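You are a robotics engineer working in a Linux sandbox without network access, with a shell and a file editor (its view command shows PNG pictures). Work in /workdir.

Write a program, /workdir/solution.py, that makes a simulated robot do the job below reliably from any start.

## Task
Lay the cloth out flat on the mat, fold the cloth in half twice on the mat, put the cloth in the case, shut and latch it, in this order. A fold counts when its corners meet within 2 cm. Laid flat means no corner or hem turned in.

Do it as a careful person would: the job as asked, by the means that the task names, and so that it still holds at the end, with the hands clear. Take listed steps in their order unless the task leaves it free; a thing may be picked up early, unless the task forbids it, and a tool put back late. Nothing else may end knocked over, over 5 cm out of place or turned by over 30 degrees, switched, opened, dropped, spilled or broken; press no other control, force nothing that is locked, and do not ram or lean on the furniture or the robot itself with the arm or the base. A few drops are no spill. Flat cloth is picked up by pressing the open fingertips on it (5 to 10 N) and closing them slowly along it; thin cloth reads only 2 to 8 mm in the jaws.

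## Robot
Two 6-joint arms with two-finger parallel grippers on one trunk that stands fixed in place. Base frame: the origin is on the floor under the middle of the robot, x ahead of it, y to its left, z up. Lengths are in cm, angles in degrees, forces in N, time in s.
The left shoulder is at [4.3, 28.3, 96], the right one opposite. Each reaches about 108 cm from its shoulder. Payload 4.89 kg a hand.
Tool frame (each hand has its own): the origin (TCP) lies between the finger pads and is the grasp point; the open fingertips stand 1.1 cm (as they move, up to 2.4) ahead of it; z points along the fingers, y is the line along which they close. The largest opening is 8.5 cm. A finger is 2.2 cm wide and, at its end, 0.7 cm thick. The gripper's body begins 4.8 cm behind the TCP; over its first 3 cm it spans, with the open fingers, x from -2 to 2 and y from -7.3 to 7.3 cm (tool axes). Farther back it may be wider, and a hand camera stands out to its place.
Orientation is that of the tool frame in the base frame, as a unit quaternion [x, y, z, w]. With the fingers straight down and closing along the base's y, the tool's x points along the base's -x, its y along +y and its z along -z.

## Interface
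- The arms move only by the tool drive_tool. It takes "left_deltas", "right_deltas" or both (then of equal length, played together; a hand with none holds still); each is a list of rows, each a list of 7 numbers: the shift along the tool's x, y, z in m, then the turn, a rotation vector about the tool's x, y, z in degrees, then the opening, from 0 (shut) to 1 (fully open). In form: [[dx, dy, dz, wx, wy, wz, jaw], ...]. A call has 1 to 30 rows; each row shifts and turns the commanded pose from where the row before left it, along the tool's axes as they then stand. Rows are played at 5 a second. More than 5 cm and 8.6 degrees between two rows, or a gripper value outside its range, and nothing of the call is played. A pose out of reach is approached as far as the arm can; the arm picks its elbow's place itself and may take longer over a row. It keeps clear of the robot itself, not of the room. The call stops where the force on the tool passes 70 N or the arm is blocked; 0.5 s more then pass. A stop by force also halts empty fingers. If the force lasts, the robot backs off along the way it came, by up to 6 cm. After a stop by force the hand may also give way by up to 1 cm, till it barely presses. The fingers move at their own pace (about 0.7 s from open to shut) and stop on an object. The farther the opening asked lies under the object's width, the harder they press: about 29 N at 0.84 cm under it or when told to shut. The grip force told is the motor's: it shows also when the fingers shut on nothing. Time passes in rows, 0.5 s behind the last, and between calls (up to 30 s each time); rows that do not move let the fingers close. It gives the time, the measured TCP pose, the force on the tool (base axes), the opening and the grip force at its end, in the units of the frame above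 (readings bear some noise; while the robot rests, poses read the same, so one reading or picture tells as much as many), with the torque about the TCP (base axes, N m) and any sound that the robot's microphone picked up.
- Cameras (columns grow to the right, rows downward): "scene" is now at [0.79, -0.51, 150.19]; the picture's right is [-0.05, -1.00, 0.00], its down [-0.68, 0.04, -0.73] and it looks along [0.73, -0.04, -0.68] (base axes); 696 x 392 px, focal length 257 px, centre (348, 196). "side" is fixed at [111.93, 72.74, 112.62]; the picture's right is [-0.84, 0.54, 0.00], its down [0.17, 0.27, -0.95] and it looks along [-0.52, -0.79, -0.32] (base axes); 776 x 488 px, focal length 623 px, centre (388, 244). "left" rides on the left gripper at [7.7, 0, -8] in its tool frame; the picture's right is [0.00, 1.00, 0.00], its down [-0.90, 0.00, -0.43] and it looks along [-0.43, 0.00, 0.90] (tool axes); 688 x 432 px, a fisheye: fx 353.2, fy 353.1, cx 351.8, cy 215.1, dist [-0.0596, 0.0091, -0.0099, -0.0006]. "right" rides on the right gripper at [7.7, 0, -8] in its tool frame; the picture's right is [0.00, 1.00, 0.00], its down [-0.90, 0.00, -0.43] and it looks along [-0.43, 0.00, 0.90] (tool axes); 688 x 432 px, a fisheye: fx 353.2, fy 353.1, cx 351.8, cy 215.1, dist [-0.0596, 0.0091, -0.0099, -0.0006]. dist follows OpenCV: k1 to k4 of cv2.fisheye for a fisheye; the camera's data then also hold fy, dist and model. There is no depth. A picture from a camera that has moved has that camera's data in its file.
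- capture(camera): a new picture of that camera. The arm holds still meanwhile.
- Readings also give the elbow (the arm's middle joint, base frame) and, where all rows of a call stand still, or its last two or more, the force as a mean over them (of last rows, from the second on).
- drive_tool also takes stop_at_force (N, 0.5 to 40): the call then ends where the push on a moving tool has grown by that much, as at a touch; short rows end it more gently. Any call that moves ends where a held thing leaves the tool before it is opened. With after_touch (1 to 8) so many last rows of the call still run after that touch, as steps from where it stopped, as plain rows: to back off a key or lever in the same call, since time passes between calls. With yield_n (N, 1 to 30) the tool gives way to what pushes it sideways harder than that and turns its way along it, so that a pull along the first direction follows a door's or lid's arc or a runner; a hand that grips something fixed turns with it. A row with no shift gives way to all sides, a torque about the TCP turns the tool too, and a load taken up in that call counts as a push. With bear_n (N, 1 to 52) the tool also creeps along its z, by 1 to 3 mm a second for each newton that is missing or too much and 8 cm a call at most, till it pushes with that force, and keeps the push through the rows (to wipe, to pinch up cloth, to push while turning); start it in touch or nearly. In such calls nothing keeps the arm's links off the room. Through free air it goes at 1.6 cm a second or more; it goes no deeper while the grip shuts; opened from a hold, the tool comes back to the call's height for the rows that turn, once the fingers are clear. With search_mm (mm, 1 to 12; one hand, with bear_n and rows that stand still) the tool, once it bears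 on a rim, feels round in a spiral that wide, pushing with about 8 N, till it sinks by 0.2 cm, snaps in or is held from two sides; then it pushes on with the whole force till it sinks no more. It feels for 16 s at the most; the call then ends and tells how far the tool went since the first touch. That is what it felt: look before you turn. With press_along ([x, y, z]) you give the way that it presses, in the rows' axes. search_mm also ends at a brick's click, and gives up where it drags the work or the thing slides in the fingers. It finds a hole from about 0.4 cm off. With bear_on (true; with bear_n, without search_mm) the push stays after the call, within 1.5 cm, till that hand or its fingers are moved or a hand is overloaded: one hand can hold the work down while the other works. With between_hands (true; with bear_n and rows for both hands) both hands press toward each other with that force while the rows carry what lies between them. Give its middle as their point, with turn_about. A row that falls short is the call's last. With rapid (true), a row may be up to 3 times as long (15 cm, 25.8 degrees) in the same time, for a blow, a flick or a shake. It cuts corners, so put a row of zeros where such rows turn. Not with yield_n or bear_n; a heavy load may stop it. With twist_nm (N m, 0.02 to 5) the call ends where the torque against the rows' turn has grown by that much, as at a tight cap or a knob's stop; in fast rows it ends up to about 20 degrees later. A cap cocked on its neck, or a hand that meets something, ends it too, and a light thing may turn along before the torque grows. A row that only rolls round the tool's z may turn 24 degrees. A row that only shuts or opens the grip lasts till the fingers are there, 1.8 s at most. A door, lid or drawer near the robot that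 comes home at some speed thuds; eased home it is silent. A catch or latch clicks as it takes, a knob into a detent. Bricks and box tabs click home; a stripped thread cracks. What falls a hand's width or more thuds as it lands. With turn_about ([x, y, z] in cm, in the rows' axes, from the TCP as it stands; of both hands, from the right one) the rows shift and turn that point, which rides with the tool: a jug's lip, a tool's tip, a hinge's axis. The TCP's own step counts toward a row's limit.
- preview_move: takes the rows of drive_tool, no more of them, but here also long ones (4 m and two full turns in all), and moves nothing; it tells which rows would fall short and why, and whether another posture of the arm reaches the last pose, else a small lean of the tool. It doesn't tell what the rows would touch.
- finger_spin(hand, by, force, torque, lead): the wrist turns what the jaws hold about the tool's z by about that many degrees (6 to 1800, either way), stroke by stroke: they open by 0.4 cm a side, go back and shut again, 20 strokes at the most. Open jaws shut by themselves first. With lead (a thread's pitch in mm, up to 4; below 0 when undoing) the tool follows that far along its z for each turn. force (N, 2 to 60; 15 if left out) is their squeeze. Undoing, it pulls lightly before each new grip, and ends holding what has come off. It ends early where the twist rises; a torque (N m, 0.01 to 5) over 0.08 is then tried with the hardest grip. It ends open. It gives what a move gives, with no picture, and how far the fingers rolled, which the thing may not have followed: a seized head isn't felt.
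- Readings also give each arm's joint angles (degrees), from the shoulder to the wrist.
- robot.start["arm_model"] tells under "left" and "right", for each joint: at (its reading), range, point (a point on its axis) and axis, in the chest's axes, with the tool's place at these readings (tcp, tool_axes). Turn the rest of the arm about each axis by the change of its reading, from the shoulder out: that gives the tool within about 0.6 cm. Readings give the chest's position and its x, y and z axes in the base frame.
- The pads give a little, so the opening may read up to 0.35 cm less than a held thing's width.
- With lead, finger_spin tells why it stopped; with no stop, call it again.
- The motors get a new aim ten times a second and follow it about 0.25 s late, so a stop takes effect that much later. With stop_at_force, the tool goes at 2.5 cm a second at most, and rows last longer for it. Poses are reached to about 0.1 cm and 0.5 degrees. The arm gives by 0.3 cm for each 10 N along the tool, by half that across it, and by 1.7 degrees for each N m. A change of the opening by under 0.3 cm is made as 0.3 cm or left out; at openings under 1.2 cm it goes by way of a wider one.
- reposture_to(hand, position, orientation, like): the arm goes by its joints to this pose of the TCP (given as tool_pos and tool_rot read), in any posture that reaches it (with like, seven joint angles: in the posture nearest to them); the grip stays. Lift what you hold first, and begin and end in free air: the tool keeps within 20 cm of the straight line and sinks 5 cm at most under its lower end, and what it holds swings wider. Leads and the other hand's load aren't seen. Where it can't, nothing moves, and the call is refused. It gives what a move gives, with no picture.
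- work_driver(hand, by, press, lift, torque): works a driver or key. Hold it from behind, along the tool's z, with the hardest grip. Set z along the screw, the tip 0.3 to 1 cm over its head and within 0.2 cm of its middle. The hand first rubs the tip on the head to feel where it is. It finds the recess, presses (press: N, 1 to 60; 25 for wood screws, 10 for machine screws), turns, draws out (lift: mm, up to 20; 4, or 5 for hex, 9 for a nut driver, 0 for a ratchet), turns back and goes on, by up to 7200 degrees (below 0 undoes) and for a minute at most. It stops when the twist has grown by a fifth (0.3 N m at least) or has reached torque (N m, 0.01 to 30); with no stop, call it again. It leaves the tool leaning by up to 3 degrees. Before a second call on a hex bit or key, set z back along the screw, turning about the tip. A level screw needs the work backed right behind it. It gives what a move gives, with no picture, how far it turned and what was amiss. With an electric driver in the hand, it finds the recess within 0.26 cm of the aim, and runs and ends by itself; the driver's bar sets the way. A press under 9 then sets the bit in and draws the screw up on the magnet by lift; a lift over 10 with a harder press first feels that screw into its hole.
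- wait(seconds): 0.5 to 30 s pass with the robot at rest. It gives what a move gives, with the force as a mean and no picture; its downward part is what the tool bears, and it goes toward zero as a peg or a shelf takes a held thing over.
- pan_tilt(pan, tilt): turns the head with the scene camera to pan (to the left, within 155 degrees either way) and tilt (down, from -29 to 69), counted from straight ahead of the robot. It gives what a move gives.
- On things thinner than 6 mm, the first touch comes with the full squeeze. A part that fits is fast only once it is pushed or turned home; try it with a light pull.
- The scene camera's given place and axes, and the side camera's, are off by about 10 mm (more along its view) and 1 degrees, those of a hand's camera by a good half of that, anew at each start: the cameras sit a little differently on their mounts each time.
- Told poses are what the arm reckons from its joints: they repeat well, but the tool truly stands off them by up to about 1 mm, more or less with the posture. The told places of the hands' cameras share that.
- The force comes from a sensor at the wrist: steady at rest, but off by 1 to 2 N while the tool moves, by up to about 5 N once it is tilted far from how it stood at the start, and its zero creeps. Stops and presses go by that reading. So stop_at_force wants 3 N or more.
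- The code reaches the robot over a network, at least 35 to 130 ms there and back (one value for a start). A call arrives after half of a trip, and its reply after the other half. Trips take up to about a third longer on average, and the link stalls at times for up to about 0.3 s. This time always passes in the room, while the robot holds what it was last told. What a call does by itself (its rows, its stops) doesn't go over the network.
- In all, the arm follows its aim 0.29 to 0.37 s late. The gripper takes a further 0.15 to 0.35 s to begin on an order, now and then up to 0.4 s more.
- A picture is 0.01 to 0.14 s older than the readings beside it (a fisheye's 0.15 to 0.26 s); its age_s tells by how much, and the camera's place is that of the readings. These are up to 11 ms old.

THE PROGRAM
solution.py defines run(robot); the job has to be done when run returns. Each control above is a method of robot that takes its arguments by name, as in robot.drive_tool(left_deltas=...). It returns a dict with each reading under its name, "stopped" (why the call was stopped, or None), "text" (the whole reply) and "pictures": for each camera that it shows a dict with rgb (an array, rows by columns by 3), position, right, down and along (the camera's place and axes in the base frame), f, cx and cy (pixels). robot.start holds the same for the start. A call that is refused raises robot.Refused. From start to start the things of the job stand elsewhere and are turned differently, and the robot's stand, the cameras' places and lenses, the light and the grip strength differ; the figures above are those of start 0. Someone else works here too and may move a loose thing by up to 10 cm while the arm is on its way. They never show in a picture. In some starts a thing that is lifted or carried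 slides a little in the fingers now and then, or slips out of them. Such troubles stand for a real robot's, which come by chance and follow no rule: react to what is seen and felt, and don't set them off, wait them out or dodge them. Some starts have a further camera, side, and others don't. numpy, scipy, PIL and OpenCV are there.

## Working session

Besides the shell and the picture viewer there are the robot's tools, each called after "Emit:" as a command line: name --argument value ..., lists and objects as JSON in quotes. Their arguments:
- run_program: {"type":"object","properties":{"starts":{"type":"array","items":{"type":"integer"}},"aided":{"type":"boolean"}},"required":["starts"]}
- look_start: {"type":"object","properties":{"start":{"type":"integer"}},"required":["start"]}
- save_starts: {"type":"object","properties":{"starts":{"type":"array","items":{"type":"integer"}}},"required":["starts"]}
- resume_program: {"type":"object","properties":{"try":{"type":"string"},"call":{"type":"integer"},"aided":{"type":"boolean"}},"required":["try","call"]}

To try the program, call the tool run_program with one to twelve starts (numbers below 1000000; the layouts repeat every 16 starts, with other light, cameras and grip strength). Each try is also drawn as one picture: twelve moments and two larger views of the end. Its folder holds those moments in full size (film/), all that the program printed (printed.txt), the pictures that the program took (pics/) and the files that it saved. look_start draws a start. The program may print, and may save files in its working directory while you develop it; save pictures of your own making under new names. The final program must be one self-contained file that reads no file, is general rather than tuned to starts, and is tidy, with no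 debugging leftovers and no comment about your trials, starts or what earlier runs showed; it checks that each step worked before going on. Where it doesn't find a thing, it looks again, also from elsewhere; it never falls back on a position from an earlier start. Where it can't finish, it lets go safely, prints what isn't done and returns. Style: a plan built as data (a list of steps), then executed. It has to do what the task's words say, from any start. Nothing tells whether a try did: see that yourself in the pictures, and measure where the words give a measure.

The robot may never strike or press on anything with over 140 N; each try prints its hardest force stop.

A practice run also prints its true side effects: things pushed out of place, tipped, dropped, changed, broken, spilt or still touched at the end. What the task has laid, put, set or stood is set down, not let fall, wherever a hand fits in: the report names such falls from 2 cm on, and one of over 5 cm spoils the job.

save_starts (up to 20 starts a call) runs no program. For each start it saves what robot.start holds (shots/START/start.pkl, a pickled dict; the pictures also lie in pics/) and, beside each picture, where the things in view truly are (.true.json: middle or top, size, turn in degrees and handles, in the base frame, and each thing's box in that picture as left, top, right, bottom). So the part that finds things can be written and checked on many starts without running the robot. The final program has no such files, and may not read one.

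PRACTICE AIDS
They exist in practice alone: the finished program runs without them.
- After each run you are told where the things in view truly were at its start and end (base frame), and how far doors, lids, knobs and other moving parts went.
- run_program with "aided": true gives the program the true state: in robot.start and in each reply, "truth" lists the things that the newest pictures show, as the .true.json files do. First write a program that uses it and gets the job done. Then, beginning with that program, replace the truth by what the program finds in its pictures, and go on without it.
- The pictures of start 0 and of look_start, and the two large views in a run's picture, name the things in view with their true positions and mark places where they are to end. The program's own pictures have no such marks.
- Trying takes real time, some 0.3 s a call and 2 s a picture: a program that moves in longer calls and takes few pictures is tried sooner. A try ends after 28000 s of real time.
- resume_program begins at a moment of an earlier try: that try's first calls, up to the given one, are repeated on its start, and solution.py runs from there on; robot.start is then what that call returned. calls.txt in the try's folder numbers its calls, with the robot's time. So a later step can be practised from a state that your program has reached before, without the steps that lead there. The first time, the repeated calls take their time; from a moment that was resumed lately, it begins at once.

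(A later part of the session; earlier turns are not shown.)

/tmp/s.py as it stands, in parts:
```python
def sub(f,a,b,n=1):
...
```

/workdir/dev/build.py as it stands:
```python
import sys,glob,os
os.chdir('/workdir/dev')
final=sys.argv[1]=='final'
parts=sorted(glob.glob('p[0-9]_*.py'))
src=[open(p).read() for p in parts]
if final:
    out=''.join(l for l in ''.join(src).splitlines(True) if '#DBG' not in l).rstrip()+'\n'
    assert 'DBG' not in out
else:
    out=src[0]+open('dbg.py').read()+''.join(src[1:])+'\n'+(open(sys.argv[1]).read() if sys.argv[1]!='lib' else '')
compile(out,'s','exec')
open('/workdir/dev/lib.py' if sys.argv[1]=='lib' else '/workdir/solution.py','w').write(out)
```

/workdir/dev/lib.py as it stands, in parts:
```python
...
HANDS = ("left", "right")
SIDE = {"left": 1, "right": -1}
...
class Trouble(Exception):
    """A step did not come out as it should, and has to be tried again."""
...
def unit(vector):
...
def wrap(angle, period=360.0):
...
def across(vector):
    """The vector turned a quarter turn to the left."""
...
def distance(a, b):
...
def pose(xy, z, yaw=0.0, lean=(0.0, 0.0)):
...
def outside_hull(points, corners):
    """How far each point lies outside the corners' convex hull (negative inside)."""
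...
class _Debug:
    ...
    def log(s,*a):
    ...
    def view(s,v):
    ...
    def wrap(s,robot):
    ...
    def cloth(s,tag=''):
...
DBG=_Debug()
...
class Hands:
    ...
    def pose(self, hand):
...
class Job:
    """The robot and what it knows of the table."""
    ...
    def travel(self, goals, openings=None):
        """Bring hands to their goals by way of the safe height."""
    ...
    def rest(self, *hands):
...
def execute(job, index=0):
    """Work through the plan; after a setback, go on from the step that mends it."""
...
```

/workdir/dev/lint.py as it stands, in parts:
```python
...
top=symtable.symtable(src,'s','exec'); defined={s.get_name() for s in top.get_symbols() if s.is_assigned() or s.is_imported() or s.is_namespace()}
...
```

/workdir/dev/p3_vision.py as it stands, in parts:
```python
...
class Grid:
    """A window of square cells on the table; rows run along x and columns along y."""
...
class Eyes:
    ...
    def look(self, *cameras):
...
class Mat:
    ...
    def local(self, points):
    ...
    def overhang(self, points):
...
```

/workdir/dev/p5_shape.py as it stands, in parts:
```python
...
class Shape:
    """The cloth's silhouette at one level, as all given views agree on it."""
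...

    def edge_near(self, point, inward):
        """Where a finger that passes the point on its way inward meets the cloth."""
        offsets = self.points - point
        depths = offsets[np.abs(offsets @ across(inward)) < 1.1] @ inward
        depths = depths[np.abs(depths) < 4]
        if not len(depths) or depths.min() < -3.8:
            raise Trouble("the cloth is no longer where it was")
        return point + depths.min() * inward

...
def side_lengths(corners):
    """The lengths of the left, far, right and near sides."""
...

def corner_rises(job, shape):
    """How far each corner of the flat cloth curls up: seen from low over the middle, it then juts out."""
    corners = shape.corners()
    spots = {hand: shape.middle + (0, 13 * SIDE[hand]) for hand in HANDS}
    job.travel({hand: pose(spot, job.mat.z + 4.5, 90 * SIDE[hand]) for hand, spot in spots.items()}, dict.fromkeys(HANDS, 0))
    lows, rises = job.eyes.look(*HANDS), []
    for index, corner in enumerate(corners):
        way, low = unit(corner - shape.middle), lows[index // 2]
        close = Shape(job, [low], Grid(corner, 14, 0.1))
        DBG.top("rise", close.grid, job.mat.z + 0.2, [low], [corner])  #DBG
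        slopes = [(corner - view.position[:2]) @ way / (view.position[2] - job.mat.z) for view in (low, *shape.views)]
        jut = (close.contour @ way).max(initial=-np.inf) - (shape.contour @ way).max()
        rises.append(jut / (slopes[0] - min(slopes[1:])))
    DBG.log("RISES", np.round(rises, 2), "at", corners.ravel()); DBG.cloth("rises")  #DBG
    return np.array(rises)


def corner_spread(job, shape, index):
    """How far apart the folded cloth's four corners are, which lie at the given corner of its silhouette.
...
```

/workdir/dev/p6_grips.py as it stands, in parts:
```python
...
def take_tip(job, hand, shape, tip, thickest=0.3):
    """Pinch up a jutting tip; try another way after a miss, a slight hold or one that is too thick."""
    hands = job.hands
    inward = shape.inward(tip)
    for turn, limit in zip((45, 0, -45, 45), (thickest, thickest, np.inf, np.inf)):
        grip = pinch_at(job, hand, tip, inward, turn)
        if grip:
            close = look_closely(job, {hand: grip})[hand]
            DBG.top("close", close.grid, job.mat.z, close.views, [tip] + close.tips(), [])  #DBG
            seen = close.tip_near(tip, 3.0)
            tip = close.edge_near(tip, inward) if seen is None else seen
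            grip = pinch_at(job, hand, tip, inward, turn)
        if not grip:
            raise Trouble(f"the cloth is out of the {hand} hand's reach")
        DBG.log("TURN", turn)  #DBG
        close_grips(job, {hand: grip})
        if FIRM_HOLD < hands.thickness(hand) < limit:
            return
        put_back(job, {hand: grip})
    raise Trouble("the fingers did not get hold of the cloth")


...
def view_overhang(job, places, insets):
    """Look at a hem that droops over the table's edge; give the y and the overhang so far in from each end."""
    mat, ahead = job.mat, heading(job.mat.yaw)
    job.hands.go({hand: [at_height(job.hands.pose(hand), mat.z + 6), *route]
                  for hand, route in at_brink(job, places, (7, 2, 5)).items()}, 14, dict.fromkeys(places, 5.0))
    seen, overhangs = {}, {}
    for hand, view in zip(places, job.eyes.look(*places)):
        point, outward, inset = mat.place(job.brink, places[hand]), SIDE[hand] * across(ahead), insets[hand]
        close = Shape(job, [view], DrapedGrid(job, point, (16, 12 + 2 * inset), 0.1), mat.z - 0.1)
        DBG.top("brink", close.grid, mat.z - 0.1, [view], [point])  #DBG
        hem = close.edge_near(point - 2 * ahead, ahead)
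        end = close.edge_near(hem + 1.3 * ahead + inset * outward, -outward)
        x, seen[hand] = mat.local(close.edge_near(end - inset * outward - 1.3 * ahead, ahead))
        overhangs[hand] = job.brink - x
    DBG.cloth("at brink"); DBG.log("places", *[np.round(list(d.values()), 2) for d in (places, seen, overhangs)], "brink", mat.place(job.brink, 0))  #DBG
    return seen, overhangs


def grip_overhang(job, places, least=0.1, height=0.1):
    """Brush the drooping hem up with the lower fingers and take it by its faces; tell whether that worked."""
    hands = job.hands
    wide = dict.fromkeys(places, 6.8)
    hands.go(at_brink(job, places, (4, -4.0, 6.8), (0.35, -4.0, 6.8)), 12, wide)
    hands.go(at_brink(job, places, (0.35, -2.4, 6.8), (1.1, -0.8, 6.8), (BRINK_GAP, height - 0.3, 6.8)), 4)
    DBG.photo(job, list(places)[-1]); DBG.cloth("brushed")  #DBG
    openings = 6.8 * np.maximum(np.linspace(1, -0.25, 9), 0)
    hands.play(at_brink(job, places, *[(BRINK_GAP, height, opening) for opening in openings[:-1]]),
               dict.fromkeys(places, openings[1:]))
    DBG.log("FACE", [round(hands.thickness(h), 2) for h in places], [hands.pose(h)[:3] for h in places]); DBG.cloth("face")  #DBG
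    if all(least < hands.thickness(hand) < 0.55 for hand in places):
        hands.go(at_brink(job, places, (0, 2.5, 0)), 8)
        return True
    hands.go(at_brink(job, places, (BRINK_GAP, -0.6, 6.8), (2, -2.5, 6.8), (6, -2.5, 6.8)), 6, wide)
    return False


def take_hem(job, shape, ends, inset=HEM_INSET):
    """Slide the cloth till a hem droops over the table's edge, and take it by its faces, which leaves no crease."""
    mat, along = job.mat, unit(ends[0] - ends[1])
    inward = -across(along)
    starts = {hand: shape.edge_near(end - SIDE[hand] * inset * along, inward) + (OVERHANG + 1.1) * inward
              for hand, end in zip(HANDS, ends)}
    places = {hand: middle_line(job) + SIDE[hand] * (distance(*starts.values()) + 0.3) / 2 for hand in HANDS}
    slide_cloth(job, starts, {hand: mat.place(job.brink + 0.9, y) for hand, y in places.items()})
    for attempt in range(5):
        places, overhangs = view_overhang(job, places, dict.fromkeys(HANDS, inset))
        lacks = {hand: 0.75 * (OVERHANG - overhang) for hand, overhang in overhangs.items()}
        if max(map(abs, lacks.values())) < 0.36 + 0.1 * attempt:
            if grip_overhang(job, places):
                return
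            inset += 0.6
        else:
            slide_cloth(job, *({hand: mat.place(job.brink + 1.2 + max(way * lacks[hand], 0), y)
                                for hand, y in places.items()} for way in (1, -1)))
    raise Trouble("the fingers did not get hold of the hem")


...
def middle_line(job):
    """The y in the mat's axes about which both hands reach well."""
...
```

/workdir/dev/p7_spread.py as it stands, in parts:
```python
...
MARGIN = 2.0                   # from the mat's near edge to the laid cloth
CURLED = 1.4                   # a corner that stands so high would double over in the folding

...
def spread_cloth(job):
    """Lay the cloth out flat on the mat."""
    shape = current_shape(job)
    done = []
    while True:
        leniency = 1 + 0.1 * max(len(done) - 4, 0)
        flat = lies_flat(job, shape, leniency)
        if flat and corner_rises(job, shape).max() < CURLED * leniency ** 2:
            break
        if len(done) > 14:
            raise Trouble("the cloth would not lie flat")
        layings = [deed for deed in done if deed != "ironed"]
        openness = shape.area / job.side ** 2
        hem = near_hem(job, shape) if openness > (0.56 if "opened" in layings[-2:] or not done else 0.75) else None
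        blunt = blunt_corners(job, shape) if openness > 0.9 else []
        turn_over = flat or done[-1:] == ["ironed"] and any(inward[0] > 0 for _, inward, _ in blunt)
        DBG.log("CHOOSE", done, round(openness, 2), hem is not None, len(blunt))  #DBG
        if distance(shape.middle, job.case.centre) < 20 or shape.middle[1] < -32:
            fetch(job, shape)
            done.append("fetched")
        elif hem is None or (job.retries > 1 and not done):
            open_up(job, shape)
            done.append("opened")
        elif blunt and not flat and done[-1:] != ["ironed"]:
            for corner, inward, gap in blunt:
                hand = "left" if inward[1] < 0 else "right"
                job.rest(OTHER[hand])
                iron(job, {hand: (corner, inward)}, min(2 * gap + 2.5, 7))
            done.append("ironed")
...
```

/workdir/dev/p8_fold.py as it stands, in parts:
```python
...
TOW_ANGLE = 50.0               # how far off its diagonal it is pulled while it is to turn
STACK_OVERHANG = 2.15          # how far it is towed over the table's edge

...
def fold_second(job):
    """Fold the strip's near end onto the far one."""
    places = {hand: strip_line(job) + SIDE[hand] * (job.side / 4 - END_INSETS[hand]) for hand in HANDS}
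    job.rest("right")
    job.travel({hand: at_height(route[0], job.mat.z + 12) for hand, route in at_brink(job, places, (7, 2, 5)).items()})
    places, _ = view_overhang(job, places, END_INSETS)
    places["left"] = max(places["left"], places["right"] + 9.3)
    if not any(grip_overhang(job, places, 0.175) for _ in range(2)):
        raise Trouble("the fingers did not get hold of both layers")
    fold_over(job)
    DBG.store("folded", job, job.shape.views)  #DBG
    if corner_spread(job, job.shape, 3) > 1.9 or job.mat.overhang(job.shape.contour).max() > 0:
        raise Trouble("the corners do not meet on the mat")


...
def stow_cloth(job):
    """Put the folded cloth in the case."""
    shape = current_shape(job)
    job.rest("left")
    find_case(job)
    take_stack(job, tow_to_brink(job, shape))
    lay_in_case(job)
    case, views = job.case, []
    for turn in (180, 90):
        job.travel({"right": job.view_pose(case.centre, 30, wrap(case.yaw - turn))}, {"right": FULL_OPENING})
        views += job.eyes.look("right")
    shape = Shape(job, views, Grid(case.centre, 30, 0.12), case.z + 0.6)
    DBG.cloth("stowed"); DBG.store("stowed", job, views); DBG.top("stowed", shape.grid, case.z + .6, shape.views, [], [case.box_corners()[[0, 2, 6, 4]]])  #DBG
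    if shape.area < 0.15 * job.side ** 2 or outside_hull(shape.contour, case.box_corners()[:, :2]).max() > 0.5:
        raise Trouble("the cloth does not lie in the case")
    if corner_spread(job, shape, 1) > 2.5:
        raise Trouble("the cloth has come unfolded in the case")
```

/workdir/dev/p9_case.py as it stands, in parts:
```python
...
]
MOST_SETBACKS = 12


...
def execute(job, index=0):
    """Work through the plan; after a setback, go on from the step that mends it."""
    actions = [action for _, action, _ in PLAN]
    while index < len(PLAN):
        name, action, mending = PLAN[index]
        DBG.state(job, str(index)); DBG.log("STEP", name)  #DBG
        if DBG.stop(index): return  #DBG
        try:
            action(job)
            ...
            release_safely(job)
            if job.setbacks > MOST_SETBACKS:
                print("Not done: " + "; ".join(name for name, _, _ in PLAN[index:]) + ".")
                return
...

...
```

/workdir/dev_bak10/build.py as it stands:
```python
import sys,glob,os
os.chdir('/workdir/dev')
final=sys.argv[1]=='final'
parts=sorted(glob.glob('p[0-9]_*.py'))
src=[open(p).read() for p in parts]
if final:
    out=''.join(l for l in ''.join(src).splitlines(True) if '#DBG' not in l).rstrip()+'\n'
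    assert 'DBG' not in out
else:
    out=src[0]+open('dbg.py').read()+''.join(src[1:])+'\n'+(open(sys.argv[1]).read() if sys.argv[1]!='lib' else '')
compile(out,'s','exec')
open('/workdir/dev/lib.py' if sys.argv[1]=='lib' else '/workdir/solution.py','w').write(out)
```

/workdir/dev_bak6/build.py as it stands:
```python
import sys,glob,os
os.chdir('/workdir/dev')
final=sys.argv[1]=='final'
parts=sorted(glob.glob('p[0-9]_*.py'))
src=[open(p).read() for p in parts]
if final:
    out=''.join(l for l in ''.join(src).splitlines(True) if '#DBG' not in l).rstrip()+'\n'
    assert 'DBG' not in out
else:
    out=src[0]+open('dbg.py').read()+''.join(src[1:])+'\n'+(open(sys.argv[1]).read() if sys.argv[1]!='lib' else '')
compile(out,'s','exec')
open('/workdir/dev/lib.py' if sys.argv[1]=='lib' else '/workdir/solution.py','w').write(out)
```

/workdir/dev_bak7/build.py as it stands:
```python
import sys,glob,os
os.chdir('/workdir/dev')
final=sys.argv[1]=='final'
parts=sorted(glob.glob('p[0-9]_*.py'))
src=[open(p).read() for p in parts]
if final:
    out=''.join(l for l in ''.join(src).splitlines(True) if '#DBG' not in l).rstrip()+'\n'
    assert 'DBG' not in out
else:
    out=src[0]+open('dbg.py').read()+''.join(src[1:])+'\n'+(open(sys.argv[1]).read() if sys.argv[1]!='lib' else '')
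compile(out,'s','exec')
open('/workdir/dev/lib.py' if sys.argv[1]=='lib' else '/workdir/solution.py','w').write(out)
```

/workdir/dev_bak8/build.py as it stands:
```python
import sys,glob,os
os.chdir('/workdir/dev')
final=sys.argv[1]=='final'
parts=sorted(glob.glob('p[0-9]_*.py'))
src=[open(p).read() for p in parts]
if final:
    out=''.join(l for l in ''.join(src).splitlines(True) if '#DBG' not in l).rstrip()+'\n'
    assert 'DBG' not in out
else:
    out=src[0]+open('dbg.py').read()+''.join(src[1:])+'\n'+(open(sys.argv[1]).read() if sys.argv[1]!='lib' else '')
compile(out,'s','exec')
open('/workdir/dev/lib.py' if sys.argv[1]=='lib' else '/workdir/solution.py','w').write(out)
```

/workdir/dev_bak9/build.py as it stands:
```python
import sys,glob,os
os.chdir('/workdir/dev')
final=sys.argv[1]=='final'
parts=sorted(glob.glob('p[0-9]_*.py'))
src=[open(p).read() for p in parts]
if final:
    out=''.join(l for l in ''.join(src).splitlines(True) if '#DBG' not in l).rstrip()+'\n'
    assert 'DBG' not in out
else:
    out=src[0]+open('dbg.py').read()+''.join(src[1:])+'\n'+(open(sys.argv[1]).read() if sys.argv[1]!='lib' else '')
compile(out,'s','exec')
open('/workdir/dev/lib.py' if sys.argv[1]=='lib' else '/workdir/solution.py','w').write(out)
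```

```bash
cd /workdir/dev; cat > /tmp/ed3.py <<'EOF'
exec(open('/tmp/s.py').read())
sub('p5_shape.py','''    def edge_near(self, point, inward):
        """Where a finger that passes the point on its way inward meets the cloth."""
        offsets = self.points - point
        depths = offsets[np.abs(offsets @ across(inward)) < 1.1] @ inward
        depths = depths[np.abs(depths) < 4]
        if not len(depths) or depths.min() < -3.8:
''','''    def edge_near(self, point, inward, within=4.0):
        """Where a finger that passes the point on its way inward meets the cloth."""
        offsets = self.points - point
        depths = offsets[np.abs(offsets @ across(inward)) < 1.1] @ inward
        depths = depths[np.abs(depths) < within]
        if not len(depths) or depths.min() < 0.2 - within:
''')
s=open('p5_shape.py').read(); i=s.index('def corner_rises')
s=s[:i]+'''def highest_corner(job, shape, indices):
    """How far the given corners curl up at the most: seen from low over the cloth, they then jut out."""
    corners = shape.corners()
    hands = sorted({HANDS[index // 2] for index in indices})
    spots = {hand: corners[0 if hand == "left" else 3] + (job.side / 2, -0.6 * SIDE[hand]) for hand in hands}
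    job.travel({hand: pose(spot, job.mat.z + 4.5, 90 * SIDE[hand]) for hand, spot in spots.items()},
               dict.fromkeys(hands, 0))
    lows, rises = dict(zip(hands, job.eyes.look(*hands))), []
    for index in indices:
        corner, low = corners[index], lows[HANDS[index // 2]]
        way = unit(corner - shape.middle)
        close = Shape(job, [low], Grid(corner, 14, 0.1))
        DBG.top("rise", close.grid, job.mat.z + 0.2, [low], [corner])  #DBG
        slopes = [(corner - view.position[:2]) @ way / (view.position[2] - job.mat.z) for view in (low, *shape.views)]
        jut = (close.contour @ way).max(initial=-np.inf) - (shape.contour @ way).max()
        rises.append(jut / (slopes[0] - min(slopes[1:])))
    DBG.log("RISES" if len(rises) > 1 else "STACKRISE", np.round(rises, 2), "at", corners.ravel()); DBG.cloth("rises")  #DBG
    if not np.isfinite(rises).all():
        raise Trouble("the cloth is no longer where it was")
    return max(rises)


def corners_meet(job, shape, index):
    """Whether the folded cloth's four corners lie together, at the given corner of its silhouette.

    Layers that have shifted lengthen the sides that meet there, and blunt that corner.
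    """
    corners = shape.corners()
    excess, gaps = side_lengths(corners) - job.side / 2, shape.gaps(corners)
    DBG.log("folded?", excess, "gaps", gaps, "out", outside_hull(shape.contour, corners).max().round(2), "area", round(shape.area / job.side ** 2, 3))  #DBG
    square = np.abs(excess).max() < 2.5 and gaps.max() < 1.3 and outside_hull(shape.contour, corners).max() < 1.3
    longer = excess[[index - 1, index]]
    DBG.log("SPREAD", round(0.5 + longer.mean() + 1.3 * gaps[index], 2), DBG.gaps())  #DBG
    return square and longer.max() < 1.3 and longer.mean() + 1.3 * gaps[index] < 1.7
'''
open('p5_shape.py','w').write(s)
sub('p7_spread.py','CURLED = 1.4 ','CURLED = 1.0 ')
sub('p7_spread.py','corner_rises(job, shape).max() <','highest_corner(job, shape, range(4)) <')
sub('p7_spread.py','''        elif hem is None or (job.retries > 1 and not done):''','''        elif hem is None or (job.retries > 1 and not done) or (layings[-2:] == ["away", "away"] and openness < 0.9):''')
sub('p8_fold.py','''    if corner_spread(job, job.shape, 3) > 1.9 or job.mat.overhang(job.shape.contour).max() > 0:
        raise Trouble("the corners do not meet on the mat")
''','''    if not corners_meet(job, job.shape, 3) or job.mat.overhang(job.shape.contour).max() > 0:
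        raise Trouble("the corners do not meet on the mat")
    job.rest("left")
    if highest_corner(job, job.shape, [3]) > 1.9:
        raise Trouble("a corner stands up from the others")
''')
sub('p8_fold.py','if corner_spread(job, shape, 1) > 2.5:','if not corners_meet(job, shape, 1):')
sub('p8_fold.py','STACK_OVERHANG = 2.15 ','STACK_OVERHANG = 2.05 ')
# take_tip
sub('p6_grips.py','''        if not grip:
            raise Trouble(f"the cloth is out of the {hand} hand's reach")
        DBG.log("TURN", turn)  #DBG
''','''        if not grip:
            continue
        DBG.log("TURN", turn)  #DBG
''')
sub('p6_grips.py','hem = close.edge_near(point - 2 * ahead, ahead)','hem = close.edge_near(point + ahead, ahead, 7.0)')
sub('p6_grips.py','def grip_overhang(job, places, least=0.1, height=0.1):','def grip_overhang(job, places, least=0.1, height=0.1, depth=4.0):')
sub('p6_grips.py','(4, -4.0, 6.8), (0.35, -4.0, 6.8)','(4, -depth, 6.8), (0.35, -depth, 6.8)')
sub('p6_grips.py','''    places = {hand: middle_line(job) + SIDE[hand] * (distance(*starts.values()) + 0.3) / 2 for hand in HANDS}
''','''    line = middle_line(job) + np.clip(mat.local(np.mean(ends, axis=0))[1] - middle_line(job), -4, 4)
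    places = {hand: line + SIDE[hand] * (distance(*starts.values()) + 0.3) / 2 for hand in HANDS}
''')
sub('p6_grips.py','''        if max(map(abs, lacks.values())) < 0.36 + 0.1 * attempt:
            if grip_overhang(job, places):
''','''        if all(-0.36 - 0.5 * attempt < lack < 0.36 + 0.1 * attempt for lack in lacks.values()):
            if grip_overhang(job, places, depth=max(4.0, max(overhangs.values()) + 1.3)):
''')
sub('p9_case.py','MOST_SETBACKS = 12\n','MOST_SETBACKS = 20\nMOST_SECONDS = 6000\n')
sub('p9_case.py','if job.setbacks > MOST_SETBACKS:','if job.setbacks > MOST_SETBACKS or job.hands.reading["time_s"] > MOST_SECONDS:')
EOF
python3 /tmp/ed3.py; python3 build.py lib; python3 lint.py; grep -n "out of the left" -B12 /workdir/runs/104_start119/log.txt | grep -v "  view\|saved" | cut -c1-220 | head -50
```

```text
unused local w in __getattr__
unused local K in gaps
UNDEFINED s in top
UNDEFINED name in top
UNDEFINED grid in top
UNDEFINED z in top
UNDEFINED views in top
UNDEFINED marks in top
UNDEFINED lines in top
UNDEFINED ims in top
UNDEFINED v in top
UNDEFINED im in top
UNDEFINED px in top
UNDEFINED l in top
UNDEFINED t in top
UNDEFINED p in top
unused local self in busy
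unused local first in play
unused local moments in trace
unused local y in find_brink
unused local self in box_corners
unused local self in lid_surface
unused local points in case_misfit
unused local z in rise
unused local near in survey_brink
unused local lids in find_case
unused local within in tip_near
unused local size in box
unused local box in quad
unused local self in gaps
unused local turn in look_at_cloth
unused local size in look_closely
unused local views in look_closely
unused local sunk in close_grips
unused local sway in close_grips
unused local mat in slide_cloth
unused local height in stances
unused local line in stances
unused local job in at_brink
unused local stations in at_brink
unused local span in at_brink
unused local y in at_brink
unused local shape in take_hem
unused local inward in take_hem
unused local way in genexpr
unused local way in slip_off
unused local job in abreast
unused local stations in abreast
unused local span in abreast
unused local pull in pull_taut
unused local job in combing
unused local square in blunt_corners
unused local shape in halves
unused local point in halves
unused local length in halves
unused local span in by_crease
unused local x in by_crease
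unused local y in by_crease
unused local height in by_crease
unused local line in by_crease
unused local ahead in take_stack
unused local wall in carrying_route
unused local front in carrying_route
unused local flip in carrying_route
unused globals {'pick'}
long lines 
586-[465 1059s]   drive  l [ 91.1   2.3  82.8 -89.8  10.   -1.4] w2.96 F[-0.5  0.3 -0.9] | r [ 91.1 -18.2  75.8  90.2   0.4   0.9] w0.16 F[ 0.4  0.4 -0.4]  
587-[466 1061s]   drive  l [ 91.1   2.3  82.8 -89.8  10.   -1.4] w2.96 F[-0.5  0.2 -0.9] | r [ 91.1 -18.2  75.8  90.2   0.4   0.9] w2.96 F[ 0.   0.4 -0.6]  
588-[467 1063s]   drive  l [ 91.1   2.3  82.8 -89.8  10.   -1.4] w2.96 F[-0.3  0.2 -1.1] | r [ 91.  -18.3  82.8  90.2   0.4   0.9] w2.96 F[ 0.4  0.5 -1.2]  
589-[468 1068s]   drive  l [ 72.2  -0.3 110.2  -0.3   0.3  -0.3] w8.53 F[-0.4  0.5 -0.4] | r [ 73.2 -26.9 110.4   0.   -0.1   0.1] w8.53 F[ 0.4  0.5 -0.8]  
592-[471 1068s] TRUE cloth look [[89.6, 4.7, 75.9], [72.0, -5.5, 74.4], [86.1, -3.3, 75.0], [89.8, -15.9, 75.0]] top 79.3 d01,12,23,30,02,13=[20.4 14.3 13.1 20.6  8.8 20.6] open 0.30
593-[471 1068s] area 225
595-[471 1068s] flat? [ 9.72 13.09 22.93 17.68] [20.96 21.53] gaps [1.13 3.18 0.19 0.28] hem 3.1 over 7.0
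596-[471 1068s] CHOOSE ['opened'] 0.3 False 0
597-[472 1073s]   drive  l [ 72.2  -0.3 110.2  -0.2   0.3  -0.3] w8.53 F[-0.4  0.6 -0.5] | r [ 49.9 -47.  109.3   0.1  -0.2  -0.2] w8.53 F[ 0.9  0.5 -0.8]  
598:[472 1073s] TROUBLE the cloth is out of the left hand's reach
599-[473 1077s]   drive  l [ 50.   47.  109.3  -0.3  -0.1  -0.1] w8.53 F[-0.3  0.6 -0.4] | r [ 50.  -47.  109.3   0.1  -0.2  -0.2] w8.53 F[ 1.   0.5 -0.9]  
600-[473 1077s] STEP lay the cloth out flat
602-[477 1083s]   drive  l [ 78.    8.7 110.2  -0.3  -0.2   0.2] w8.53 F[-0.6  0.9 -0.3] | r [ 82.7 -20.7 110.3   0.1  -0.    0.1] w8.53 F[ 0.1  0.  -0.8]  
605-[480 1083s] TRUE cloth look [[89.6, 4.7, 75.9], [72.0, -5.5, 74.4], [86.1, -3.3, 75.0], [89.8, -15.9, 75.0]] top 79.3 d01,12,23,30,02,13=[20.4 14.3 13.1 20.6  8.8 20.6] open 0.30
606-[480 1083s] area 225
608-[480 1083s] flat? [ 9.51 14.02 22.84 17.4 ] [21.31 21.54] gaps [0.89 3.4  0.25 0.15] hem 3.3 over 6.7
609-[480 1083s] CHOOSE [] 0.3 False 0
610-[481 1088s]   drive  l [ 78.    8.7 110.2  -0.3  -0.2   0.2] w8.53 F[-0.3  0.7 -0.1] | r [ 49.9 -46.8 109.1  -0.5   0.3   0.2] w8.53 F[ 0.7  0.7 -1.3]  
611:[481 1088s] TROUBLE the cloth is out of the left hand's reach
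```

```bash
cd /workdir/dev; cat > e60.py <<'EOF'


def run(robot):
    DBG.limit=1250
    try: execute(Job(DBG.wrap(robot)))
    except TimeUp: print('time up')
EOF
python3 build.py e60.py; rm -f /tmp/lock*
```

```text
(no output)
```

Emit:
run_program --starts '[128,129,130,131,132,133,134,135,136,137,138,140]' --aided true

```text
start 128: the program ran to its end; ended at 1251 s after 575 calls; force stops 1, the hardest at 70 N; side effects: none; picture: runs/105_start128/film.png
truly, at the start (base frame, cm): cloth middle [77.1, 34.0, 75.6], its own corners [[87.3, 34.7, 74.1], [80.0, 28.3, 74.1], [67.6, 35.0, 74.1], [73.2, 43.3, 74.1]], 30% lying open; mat top [81.0, 0.0, 74.2], turned -90.0 degrees; case top [83.3, -41.7, 74.4], turned 172.0 degrees; case latch middle [84.8, -30.5, 78.4], turned to 75.0 degrees (shut 0.0, open 75.0); case lid middle [81.6, -54.8, 88.7], turned to 112.0 degrees (shut 0.0, open 112.0); case middle [83.4, -41.3, 76.9], turned 172.0 degrees
truly, at the end (base frame, cm): cloth middle [87.9, -0.9, 76.3], its own corners [[84.8, -12.5, 74.3], [80.3, -0.5, 74.3], [86.7, 3.5, 74.2], [90.6, 6.7, 74.3]], 28% lying open; mat top [81.0, 0.0, 74.2], turned -90.0 degrees; case top [76.0, -44.7, 74.4], turned -180.0 degrees; case lid middle [76.0, -57.9, 88.7], turned to 112.0 degrees (shut 0.0, open 112.0); case latch middle [75.9, -33.4, 78.4], turned to 75.0 degrees (shut 0.0, open 75.0); case middle [76.0, -44.2, 76.9], turned -180.0 degrees
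truly, parts that move: case latch turns from 0 (shut) to 75 (open) degrees: 75 at the start, 75 to 75 on the way, 75 at the end; case lid turns from 0 (shut) to 112 (open) degrees: 112 at the start, 112 to 112 on the way, 112 at the end
Setback in 'put the cloth in the case': the cloth has come unfolded in the case.
Setback in 'lay the cloth out flat': the cloth slipped out of the fingers.
Setback in 'lay the cloth out flat': the cloth slipped out of the fingers.
Setback in 'lay the cloth out flat': the cloth slipped out of the fingers.
Setback in 'lay the cloth out flat': the cloth slipped out of the fingers.
Setback in 'lay the cloth out flat': the cloth slipped out of the fingers.
Setback in 'lay the cloth out flat': a hand did not get through (stopped in row 7 (right hand): the force on the tool passed its limit at 70 N (the readings are from after the stop); the commanded pose is now the measured one).
Setback in 'lay the cloth out flat': a hand did not get through (stopped in row 7 (right hand): the held thing left the tool; the commanded pose is now the measured one).
Setback in 'lay the cloth out flat': the cloth slipped out of the fingers.
Setback in 'lay the cloth out flat': the cloth slipped out of the fingers.
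time up

start 129: the program ran to its end; ended at 1252 s after 632 calls; force stops 0; side effects: none; picture: runs/105_start129/film.png
truly, at the start (base frame, cm): cloth middle [73.9, 31.2, 75.7], its own corners [[82.5, 33.7, 74.1], [77.1, 25.7, 74.1], [64.4, 30.8, 74.1], [77.0, 33.0, 77.4]], 25% lying open; mat top [81.0, 0.0, 74.2], turned -90.0 degrees; case top [75.8, -33.0, 74.4], turned 7.0 degrees; case lid middle [74.2, -19.9, 88.7], turned to 112.0 degrees (shut 0.0, open 112.0); case middle [75.9, -33.4, 76.9], turned 7.0 degrees; case latch middle [77.2, -44.2, 78.4], turned to 75.0 degrees (shut 0.0, open 75.0)
truly, at the end (base frame, cm): cloth middle [75.8, -45.1, 74.7], its own corners [[82.7, -38.9, 74.5], [82.9, -39.2, 74.5], [82.8, -39.0, 74.8], [82.8, -40.1, 75.9]], 27% lying open; mat top [81.0, 0.0, 74.2], turned -90.0 degrees; case top [75.9, -44.7, 74.4], turned -180.0 degrees; case lid middle [76.0, -57.9, 88.7], turned to 112.0 degrees (shut 0.0, open 112.0); case latch middle [75.8, -33.4, 78.4], turned to 75.0 degrees (shut 0.0, open 75.0)
truly, parts that move: case lid turns from 0 (shut) to 112 (open) degrees: 112 at the start, 112 to 112 on the way, 112 at the end; case latch turns from 0 (shut) to 75 (open) degrees: 75 at the start, 75 to 75 on the way, 75 at the end
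time up

start 130: the program ran to its end; ended at 1251 s after 573 calls; force stops 0; side effects: lc cloth is still touched; picture: runs/105_start130/film.png
truly, at the start (base frame, cm): cloth middle [73.5, 21.9, 75.6], its own corners [[80.3, 26.1, 74.1], [75.7, 18.3, 74.1], [64.1, 17.6, 74.1], [77.9, 20.1, 75.5]], 25% lying open; mat top [81.0, -10.0, 74.2], turned -90.0 degrees; case top [84.8, -30.7, 74.6], turned 68.0 degrees; case lid middle [72.5, -26.1, 88.9], turned to 112.0 degrees (shut 0.0, open 112.0); case middle [85.2, -30.9, 77.1], turned 68.0 degrees
truly, at the end (base frame, cm): cloth middle [77.3, 5.1, 75.4], its own corners [[78.5, -2.1, 74.5], [70.1, 4.6, 75.2], [75.4, -1.9, 74.3], [86.9, 0.7, 75.7]], 28% lying open; mat top [81.0, -10.0, 74.2], turned -90.0 degrees; case top [75.7, -55.2, 74.4], turned 180.0 degrees; case lid middle [75.7, -68.4, 88.7], turned to 112.0 degrees (shut 0.0, open 112.0); case latch middle [75.7, -43.9, 78.4], turned to 75.0 degrees (shut 0.0, open 75.0)
truly, parts that move: case lid turns from 0 (shut) to 112 (open) degrees: 112 at the start, 112 to 112 on the way, 112 at the end; case latch turns from 0 (shut) to 75 (open) degrees: 75 at the start, 75 to 75 on the way, 75 at the end
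Setback in 'put the cloth in the case': the cloth has come unfolded in the case.
Setback in 'lay the cloth out flat': the fingers did not get hold of the cloth.
time up

start 131: the program ran to its end; ended at 765 s after 391 calls; force stops 1, the hardest at 70 N; side effects: none; picture: runs/105_start131/film.png
truly, at the start (base frame, cm): cloth middle [74.4, 31.6, 76.1], its own corners [[80.6, 36.8, 74.7], [79.5, 27.3, 74.1], [65.2, 19.8, 74.1], [75.7, 40.2, 74.1]], 32% lying open; mat top [81.0, 0.0, 74.2], turned -90.0 degrees; case top [85.6, -29.1, 74.5], turned 127.0 degrees; case lid middle [74.8, -37.1, 88.6], turned to 112.0 degrees (shut 0.0, open 112.0); case middle [85.9, -28.9, 77.0], turned 127.0 degrees; case latch middle [94.6, -22.4, 78.6], turned to 75.0 degrees (shut 0.0, open 75.0)
truly, at the end (base frame, cm): cloth middle [85.3, -29.0, 74.8], its own corners [[94.3, -30.3, 74.7], [94.1, -30.8, 74.9], [94.1, -31.2, 75.0], [94.1, -30.5, 74.6]], 27% lying open; mat top [81.0, 0.0, 74.2], turned -90.0 degrees; case top [85.6, -29.1, 74.5], turned 126.0 degrees
truly, parts that move: case lid turns from 0 (shut) to 112 (open) degrees: 112 at the start, -0 to 112 on the way, -0 at the end; case latch turns from 0 (shut) to 75 (open) degrees: 75 at the start, 0.1 to 75 on the way, 0.1 at the end
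Setback in 'lay the cloth out flat': a hand did not get through (stopped in row 1 (right hand): the force on the tool passed its limit at 70 N (the readings are from after the stop); the commanded pose is now the measured one).
The cloth is folded and in the case, which is shut and latched.

start 132: the program ran to its end; ended at 660 s after 338 calls; force stops 0; side effects: none; picture: runs/105_start132/film.png
truly, at the start (base frame, cm): cloth middle [83.0, 31.4, 76.2], its own corners [[91.4, 34.3, 74.1], [85.6, 25.7, 74.1], [73.8, 33.6, 74.1], [87.7, 32.7, 74.2]], 25% lying open; mat top [81.0, 0.0, 74.2], turned -90.0 degrees; case top [87.0, -20.8, 74.6], turned 162.0 degrees; case lid middle [82.9, -33.5, 88.6], turned to 112.0 degrees (shut 0.0, open 112.0); case middle [87.1, -20.4, 77.1], turned 162.0 degrees; case latch middle [90.6, -10.1, 78.7], turned to 75.0 degrees (shut 0.0, open 75.0)
truly, at the end (base frame, cm): cloth middle [87.4, -21.7, 74.9], its own corners [[96.1, -18.0, 74.7], [95.3, -18.3, 74.8], [96.1, -19.2, 74.9], [96.1, -18.3, 74.6]], 27% lying open; mat top [81.0, 0.0, 74.2], turned -90.0 degrees; case top [87.2, -20.9, 74.6], turned 161.0 degrees
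truly, parts that move: case lid turns from 0 (shut) to 112 (open) degrees: 112 at the start, -0 to 112 on the way, -0 at the end; case latch turns from 0 (shut) to 75 (open) degrees: 75 at the start, 0.1 to 75 on the way, 0.1 at the end
The cloth is folded and in the case, which is shut and latched.

start 133: the program ran to its end; ended at 1251 s after 589 calls; force stops 0; side effects: lc cloth is still touched; picture: runs/105_start133/film.png
truly, at the start (base frame, cm): cloth middle [83.2, 34.0, 75.6], its own corners [[90.8, 39.0, 74.1], [88.7, 31.2, 74.1], [74.1, 25.0, 74.1], [86.0, 38.8, 79.0]], 30% lying open; mat top [86.0, 0.0, 74.2], turned -90.0 degrees; case top [76.9, -27.3, 74.5], turned 7.0 degrees; case lid middle [75.2, -14.4, 88.9], turned to 112.0 degrees (shut 0.0, open 112.0); case middle [77.0, -27.8, 77.0], turned 7.0 degrees; case latch middle [78.4, -38.6, 78.4], turned to 75.0 degrees (shut 0.0, open 75.0)
truly, at the end (base frame, cm): cloth middle [82.9, -12.9, 90.2], its own corners [[80.1, -2.5, 89.5], [88.6, -12.5, 75.6], [86.8, -18.9, 85.5], [79.6, -10.0, 109.1]], 15% lying open; mat top [86.0, 0.0, 74.2], turned -90.0 degrees; case top [81.0, -44.9, 74.4], turned 180.0 degrees; case lid middle [80.9, -58.1, 88.7], turned to 112.0 degrees (shut 0.0, open 112.0); case latch middle [81.1, -33.6, 78.4], turned to 75.0 degrees (shut 0.0, open 75.0)
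truly, parts that move: case lid turns from 0 (shut) to 112 (open) degrees: 112 at the start, 112 to 112 on the way, 112 at the end; case latch turns from 0 (shut) to 75 (open) degrees: 75 at the start, 75 to 75 on the way, 75 at the end
Setback in 'lay the cloth out flat': the fingers did not get hold of the cloth.
Setback in 'lay the cloth out flat': the fingers did not get hold of the hem.
Setback in 'lay the cloth out flat': the cloth slipped out of the fingers.
Setback in 'lay the cloth out flat': the cloth slipped out of the fingers.
Setback in 'lay the cloth out flat': the cloth slipped out of the fingers.
Setback in 'lay the cloth out flat': the cloth slipped out of the fingers.
Setback in 'lay the cloth out flat': the cloth slipped out of the fingers.
Setback in 'lay the cloth out flat': the cloth slipped out of the fingers.
Setback in 'lay the cloth out flat': the cloth slipped out of the fingers.
Setback in 'lay the cloth out flat': the cloth slipped out of the fingers.
time up

start 134: the program ran to its end; ended at 1252 s after 618 calls; force stops 0; side effects: lc cloth is still touched; picture: runs/105_start134/film.png
truly, at the start (base frame, cm): cloth middle [70.9, 32.8, 75.3], its own corners [[79.5, 38.9, 74.1], [77.7, 30.1, 74.1], [61.1, 26.6, 74.1], [67.7, 40.5, 74.1]], 36% lying open; mat top [81.0, 0.0, 74.2], turned -90.0 degrees; case top [71.0, -45.6, 74.4], turned -7.0 degrees; case lid middle [72.7, -32.5, 88.7], turned to 112.0 degrees (shut 0.0, open 112.0); case middle [70.9, -46.0, 76.9], turned -7.0 degrees
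truly, at the end (base frame, cm): cloth middle [74.5, -4.7, 74.5], its own corners [[67.8, -10.9, 74.3], [68.4, -10.3, 75.7], [67.8, -10.9, 74.6], [67.6, -10.7, 74.3]], 27% lying open; mat top [81.0, 0.0, 74.2], turned -90.0 degrees; case top [76.1, -44.8, 74.4], turned -180.0 degrees; case latch middle [76.1, -33.5, 78.4], turned to 75.0 degrees (shut 0.0, open 75.0); case lid middle [76.1, -58.0, 88.7], turned to 112.0 degrees (shut 0.0, open 112.0); case middle [76.1, -44.3, 76.9], turned -180.0 degrees
truly, parts that move: case lid turns from 0 (shut) to 112 (open) degrees: 112 at the start, 112 to 112 on the way, 112 at the end; case latch turns from 0 (shut) to 75 (open) degrees: 75 at the start, 75 to 75 on the way, 75 at the end
Setback in 'fold the cloth again': the corners do not meet on the mat.
Setback in 'fold the cloth once': the fingers did not take the cloth by its very middle.
Setback in 'fold the cloth again': the corners do not meet on the mat.
time up

start 135: the program ran to its end; ended at 1080 s after 549 calls; force stops 0; side effects: lc case tipped; picture: runs/105_start135/film.png
truly, at the start (base frame, cm): cloth middle [82.1, 11.6, 75.6], its own corners [[91.9, 13.5, 74.1], [85.8, 6.4, 74.1], [71.3, 10.8, 74.1], [83.2, 19.0, 76.7]], 27% lying open; mat top [81.0, -20.0, 74.2], turned -90.0 degrees; case top [74.4, -42.7, 74.5], turned -4.0 degrees; case lid middle [75.3, -29.7, 89.0], turned to 112.0 degrees (shut 0.0, open 112.0); case middle [74.4, -43.2, 77.0], turned -4.0 degrees; case latch middle [73.7, -54.0, 78.4], turned to 75.0 degrees (shut 0.0, open 75.0)
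truly, at the end (base frame, cm): cloth middle [65.8, -42.6, 75.5], its own corners [[56.8, -45.6, 73.4], [61.2, -47.5, 76.5], [65.5, -50.1, 74.1], [57.0, -43.9, 73.6]], 25% lying open; mat top [81.0, -20.0, 74.2], turned -90.0 degrees
truly, parts that move: case lid turns from 0 (shut) to 112 (open) degrees: 112 at the start, 47.8 to 112 on the way, 48.2 at the end; case latch turns from 0 (shut) to 75 (open) degrees: 75 at the start, 74.7 to 75 on the way, 74.8 at the end
Setback in 'put the case back': the case is nowhere to be seen.
Setback in 'put the case back': the case is nowhere to be seen.
Setback in 'put the case back': the case is nowhere to be seen.
Setback in 'put the case back': the case is nowhere to be seen.
Setback in 'put the case back': the case is nowhere to be seen.
Setback in 'put the case back': the case is nowhere to be seen.
Setback in 'put the case back': the case has been moved.
Setback in 'put the case back': the case is nowhere to be seen.
Setback in 'put the case back': the hand cannot take the case.
Setback in 'put the case back': a hand did not get through (fell short).
Setback in 'put the case back': a hand did not get through (fell short).
Setback in 'put the case back': a hand did not get through (fell short).
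Setback in 'put the case back': a hand did not get through (fell short).
Setback in 'put the case back': a hand did not get through (fell short).
Setback in 'put the case back': a hand did not get through (fell short).
Setback in 'put the case back': a hand did not get through (fell short).
Setback in 'put the case back': a hand did not get through (fell short).
Setback in 'put the case back': a hand did not get through (fell short).
Setback in 'put the case back': a hand did not get through (fell short).
Setback in 'put the case back': a hand did not get through (fell short).
Setback in 'put the case back': a hand did not get through (fell short).
Not done: put the case back; shut the lid; latch the lid; bring the hands clear.

start 136: the program ran to its end; ended at 658 s after 338 calls; force stops 0; side effects: none; picture: runs/105_start136/film.png
truly, at the start (base frame, cm): cloth middle [77.4, 27.5, 76.2], its own corners [[83.9, 32.8, 74.1], [81.8, 24.0, 74.1], [68.4, 17.9, 75.0], [79.1, 25.1, 77.7]], 27% lying open; mat top [81.0, -5.0, 74.2], turned -90.0 degrees; case lid middle [67.7, -36.2, 88.7], turned to 112.0 degrees (shut 0.0, open 112.0); case middle [81.2, -37.5, 76.9], turned 84.0 degrees; case latch middle [92.1, -38.6, 78.4], turned to 75.0 degrees (shut 0.0, open 75.0)
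truly, at the end (base frame, cm): cloth middle [81.0, -37.8, 74.7], its own corners [[85.8, -45.5, 74.5], [86.1, -45.4, 74.5], [86.0, -45.6, 74.6], [85.3, -45.7, 74.6]], 27% lying open; mat top [81.0, -5.0, 74.2], turned -90.0 degrees; case top [81.1, -37.4, 74.4], turned 84.0 degrees
truly, parts that move: case lid turns from 0 (shut) to 112 (open) degrees: 112 at the start, -0 to 112 on the way, -0 at the end; case latch turns from 0 (shut) to 75 (open) degrees: 75 at the start, 0.1 to 75 on the way, 0.1 at the end
The cloth is folded and in the case, which is shut and latched.

start 137: the program ran to its end; ended at 1254 s after 565 calls; force stops 0; side effects: none; picture: runs/105_start137/film.png
truly, at the start (base frame, cm): cloth middle [74.1, 30.3, 75.8], its own corners [[79.9, 36.4, 74.1], [78.1, 28.0, 74.1], [64.4, 23.9, 74.1], [77.8, 30.4, 77.0]], 24% lying open; mat top [81.0, 0.0, 74.2], turned -90.0 degrees; case top [87.2, -32.0, 74.4], turned 165.0 degrees; case lid middle [83.7, -44.7, 88.7], turned to 112.0 degrees (shut 0.0, open 112.0); case middle [87.3, -31.6, 76.9], turned 165.0 degrees; case latch middle [90.2, -21.1, 78.4], turned to 75.0 degrees (shut 0.0, open 75.0)
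truly, at the end (base frame, cm): cloth middle [69.7, 0.2, 74.2], its own corners [[83.2, -13.7, 74.3], [56.0, -12.2, 74.4], [56.0, 13.9, 73.0], [83.4, 13.4, 74.3]], 98% lying open; mat top [81.0, 0.0, 74.2], turned -90.0 degrees; case latch middle [75.8, -33.5, 78.4], turned to 75.0 degrees (shut 0.0, open 75.0); case middle [75.8, -44.4, 76.9], turned 180.0 degrees
truly, parts that move: case lid turns from 0 (shut) to 112 (open) degrees: 112 at the start, 112 to 112 on the way, 112 at the end; case latch turns from 0 (shut) to 75 (open) degrees: 75 at the start, 75 to 75 on the way, 75 at the end
Setback in 'fold the cloth once': the fingers did not take the cloth by its very middle.
time up

start 138: the program ran to its end; ended at 895 s after 477 calls; force stops 0; side effects: none; picture: runs/105_start138/film.png
truly, at the start (base frame, cm): cloth middle [83.7, 31.1, 75.6], its own corners [[92.5, 33.9, 74.1], [86.7, 26.6, 74.1], [75.5, 31.5, 74.1], [88.8, 34.6, 78.2]], 25% lying open; mat top [86.0, -5.0, 74.2], turned -90.0 degrees; case top [84.8, -29.1, 74.5], turned -41.0 degrees; case latch middle [77.4, -37.7, 78.4], turned to 75.0 degrees (shut 0.0, open 75.0); case middle [84.5, -29.5, 77.0], turned -41.0 degrees; case lid middle [93.4, -19.3, 88.9], turned to 112.0 degrees (shut 0.0, open 112.0)
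truly, at the end (base frame, cm): cloth middle [84.7, -29.4, 74.8], its own corners [[75.6, -31.2, 75.4], [75.7, -30.8, 74.6], [75.7, -31.0, 74.6], [75.8, -30.2, 75.5]], 28% lying open; mat top [86.0, -5.0, 74.2], turned -90.0 degrees; case top [84.5, -29.4, 74.5], turned -40.0 degrees; case latch middle [77.2, -38.0, 78.4], turned to 75.0 degrees (shut 0.0, open 75.0)
truly, parts that move: case latch turns from 0 (shut) to 75 (open) degrees: 75 at the start, 75 to 75 on the way, 75 at the end; case lid turns from 0 (shut) to 112 (open) degrees: 112 at the start, 112 to 112 on the way, 112 at the end
Setback in 'shut the lid': the lid is out of reach.
Setback in 'shut the lid': the lid is out of reach.
Setback in 'shut the lid': the lid is out of reach.
Setback in 'shut the lid': the lid is out of reach.
Setback in 'shut the lid': the lid is out of reach.
Setback in 'shut the lid': the lid is out of reach.
Setback in 'shut the lid': the lid is out of reach.
Setback in 'shut the lid': the lid is out of reach.
Setback in 'shut the lid': the lid is out of reach.
Setback in 'shut the lid': the lid is out of reach.
Setback in 'shut the lid': the lid is out of reach.
Setback in 'shut the lid': the lid is out of reach.
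Setback in 'shut the lid': the lid is out of reach.
Setback in 'shut the lid': the lid is out of reach.
Setback in 'shut the lid': the lid is out of reach.
Setback in 'shut the lid': the lid is out of reach.
Setback in 'shut the lid': the lid is out of reach.
Setback in 'shut the lid': the lid is out of reach.
Setback in 'shut the lid': the lid is out of reach.
Setback in 'shut the lid': the lid is out of reach.
Setback in 'shut the lid': the lid is out of reach.
Not done: shut the lid; latch the lid; bring the hands clear.

start 140: the program ran to its end; ended at 1250 s after 597 calls; force stops 0; side effects: lc cloth is still touched; picture: runs/105_start140/film.png
truly, at the start (base frame, cm): cloth middle [78.6, 44.6, 75.5], its own corners [[86.8, 51.6, 74.1], [85.9, 42.9, 74.1], [70.4, 36.5, 74.1], [73.7, 42.1, 76.8]], 34% lying open; mat top [81.0, 10.0, 74.2], turned -90.0 degrees; case top [74.2, -32.3, 74.4], turned 1.0 degrees; case lid middle [74.1, -19.1, 88.7], turned to 112.0 degrees (shut 0.0, open 112.0); case middle [74.2, -32.7, 76.9], turned 1.0 degrees; case latch middle [74.3, -43.6, 78.4], turned to 75.0 degrees (shut 0.0, open 75.0)
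truly, at the end (base frame, cm): cloth middle [79.3, 5.6, 74.5], its own corners [[93.2, -5.0, 75.9], [92.5, 18.8, 75.0], [64.9, 18.2, 74.2], [70.2, -3.6, 74.3]], 83% lying open; mat top [81.0, 10.0, 74.2], turned -90.0 degrees; case top [76.1, -34.7, 74.4], turned -180.0 degrees; case lid middle [76.1, -47.9, 88.7], turned to 112.0 degrees (shut 0.0, open 112.0); case latch middle [76.1, -23.4, 78.4], turned to 75.0 degrees (shut 0.0, open 75.0)
truly, parts that move: case lid turns from 0 (shut) to 112 (open) degrees: 112 at the start, 112 to 112 on the way, 112 at the end; case latch turns from 0 (shut) to 75 (open) degrees: 75 at the start, 75 to 75 on the way, 75 at the end
Setback in 'fold the cloth again': the corners do not meet on the mat.
Setback in 'fold the cloth again': the corners do not meet on the mat.
time up
```

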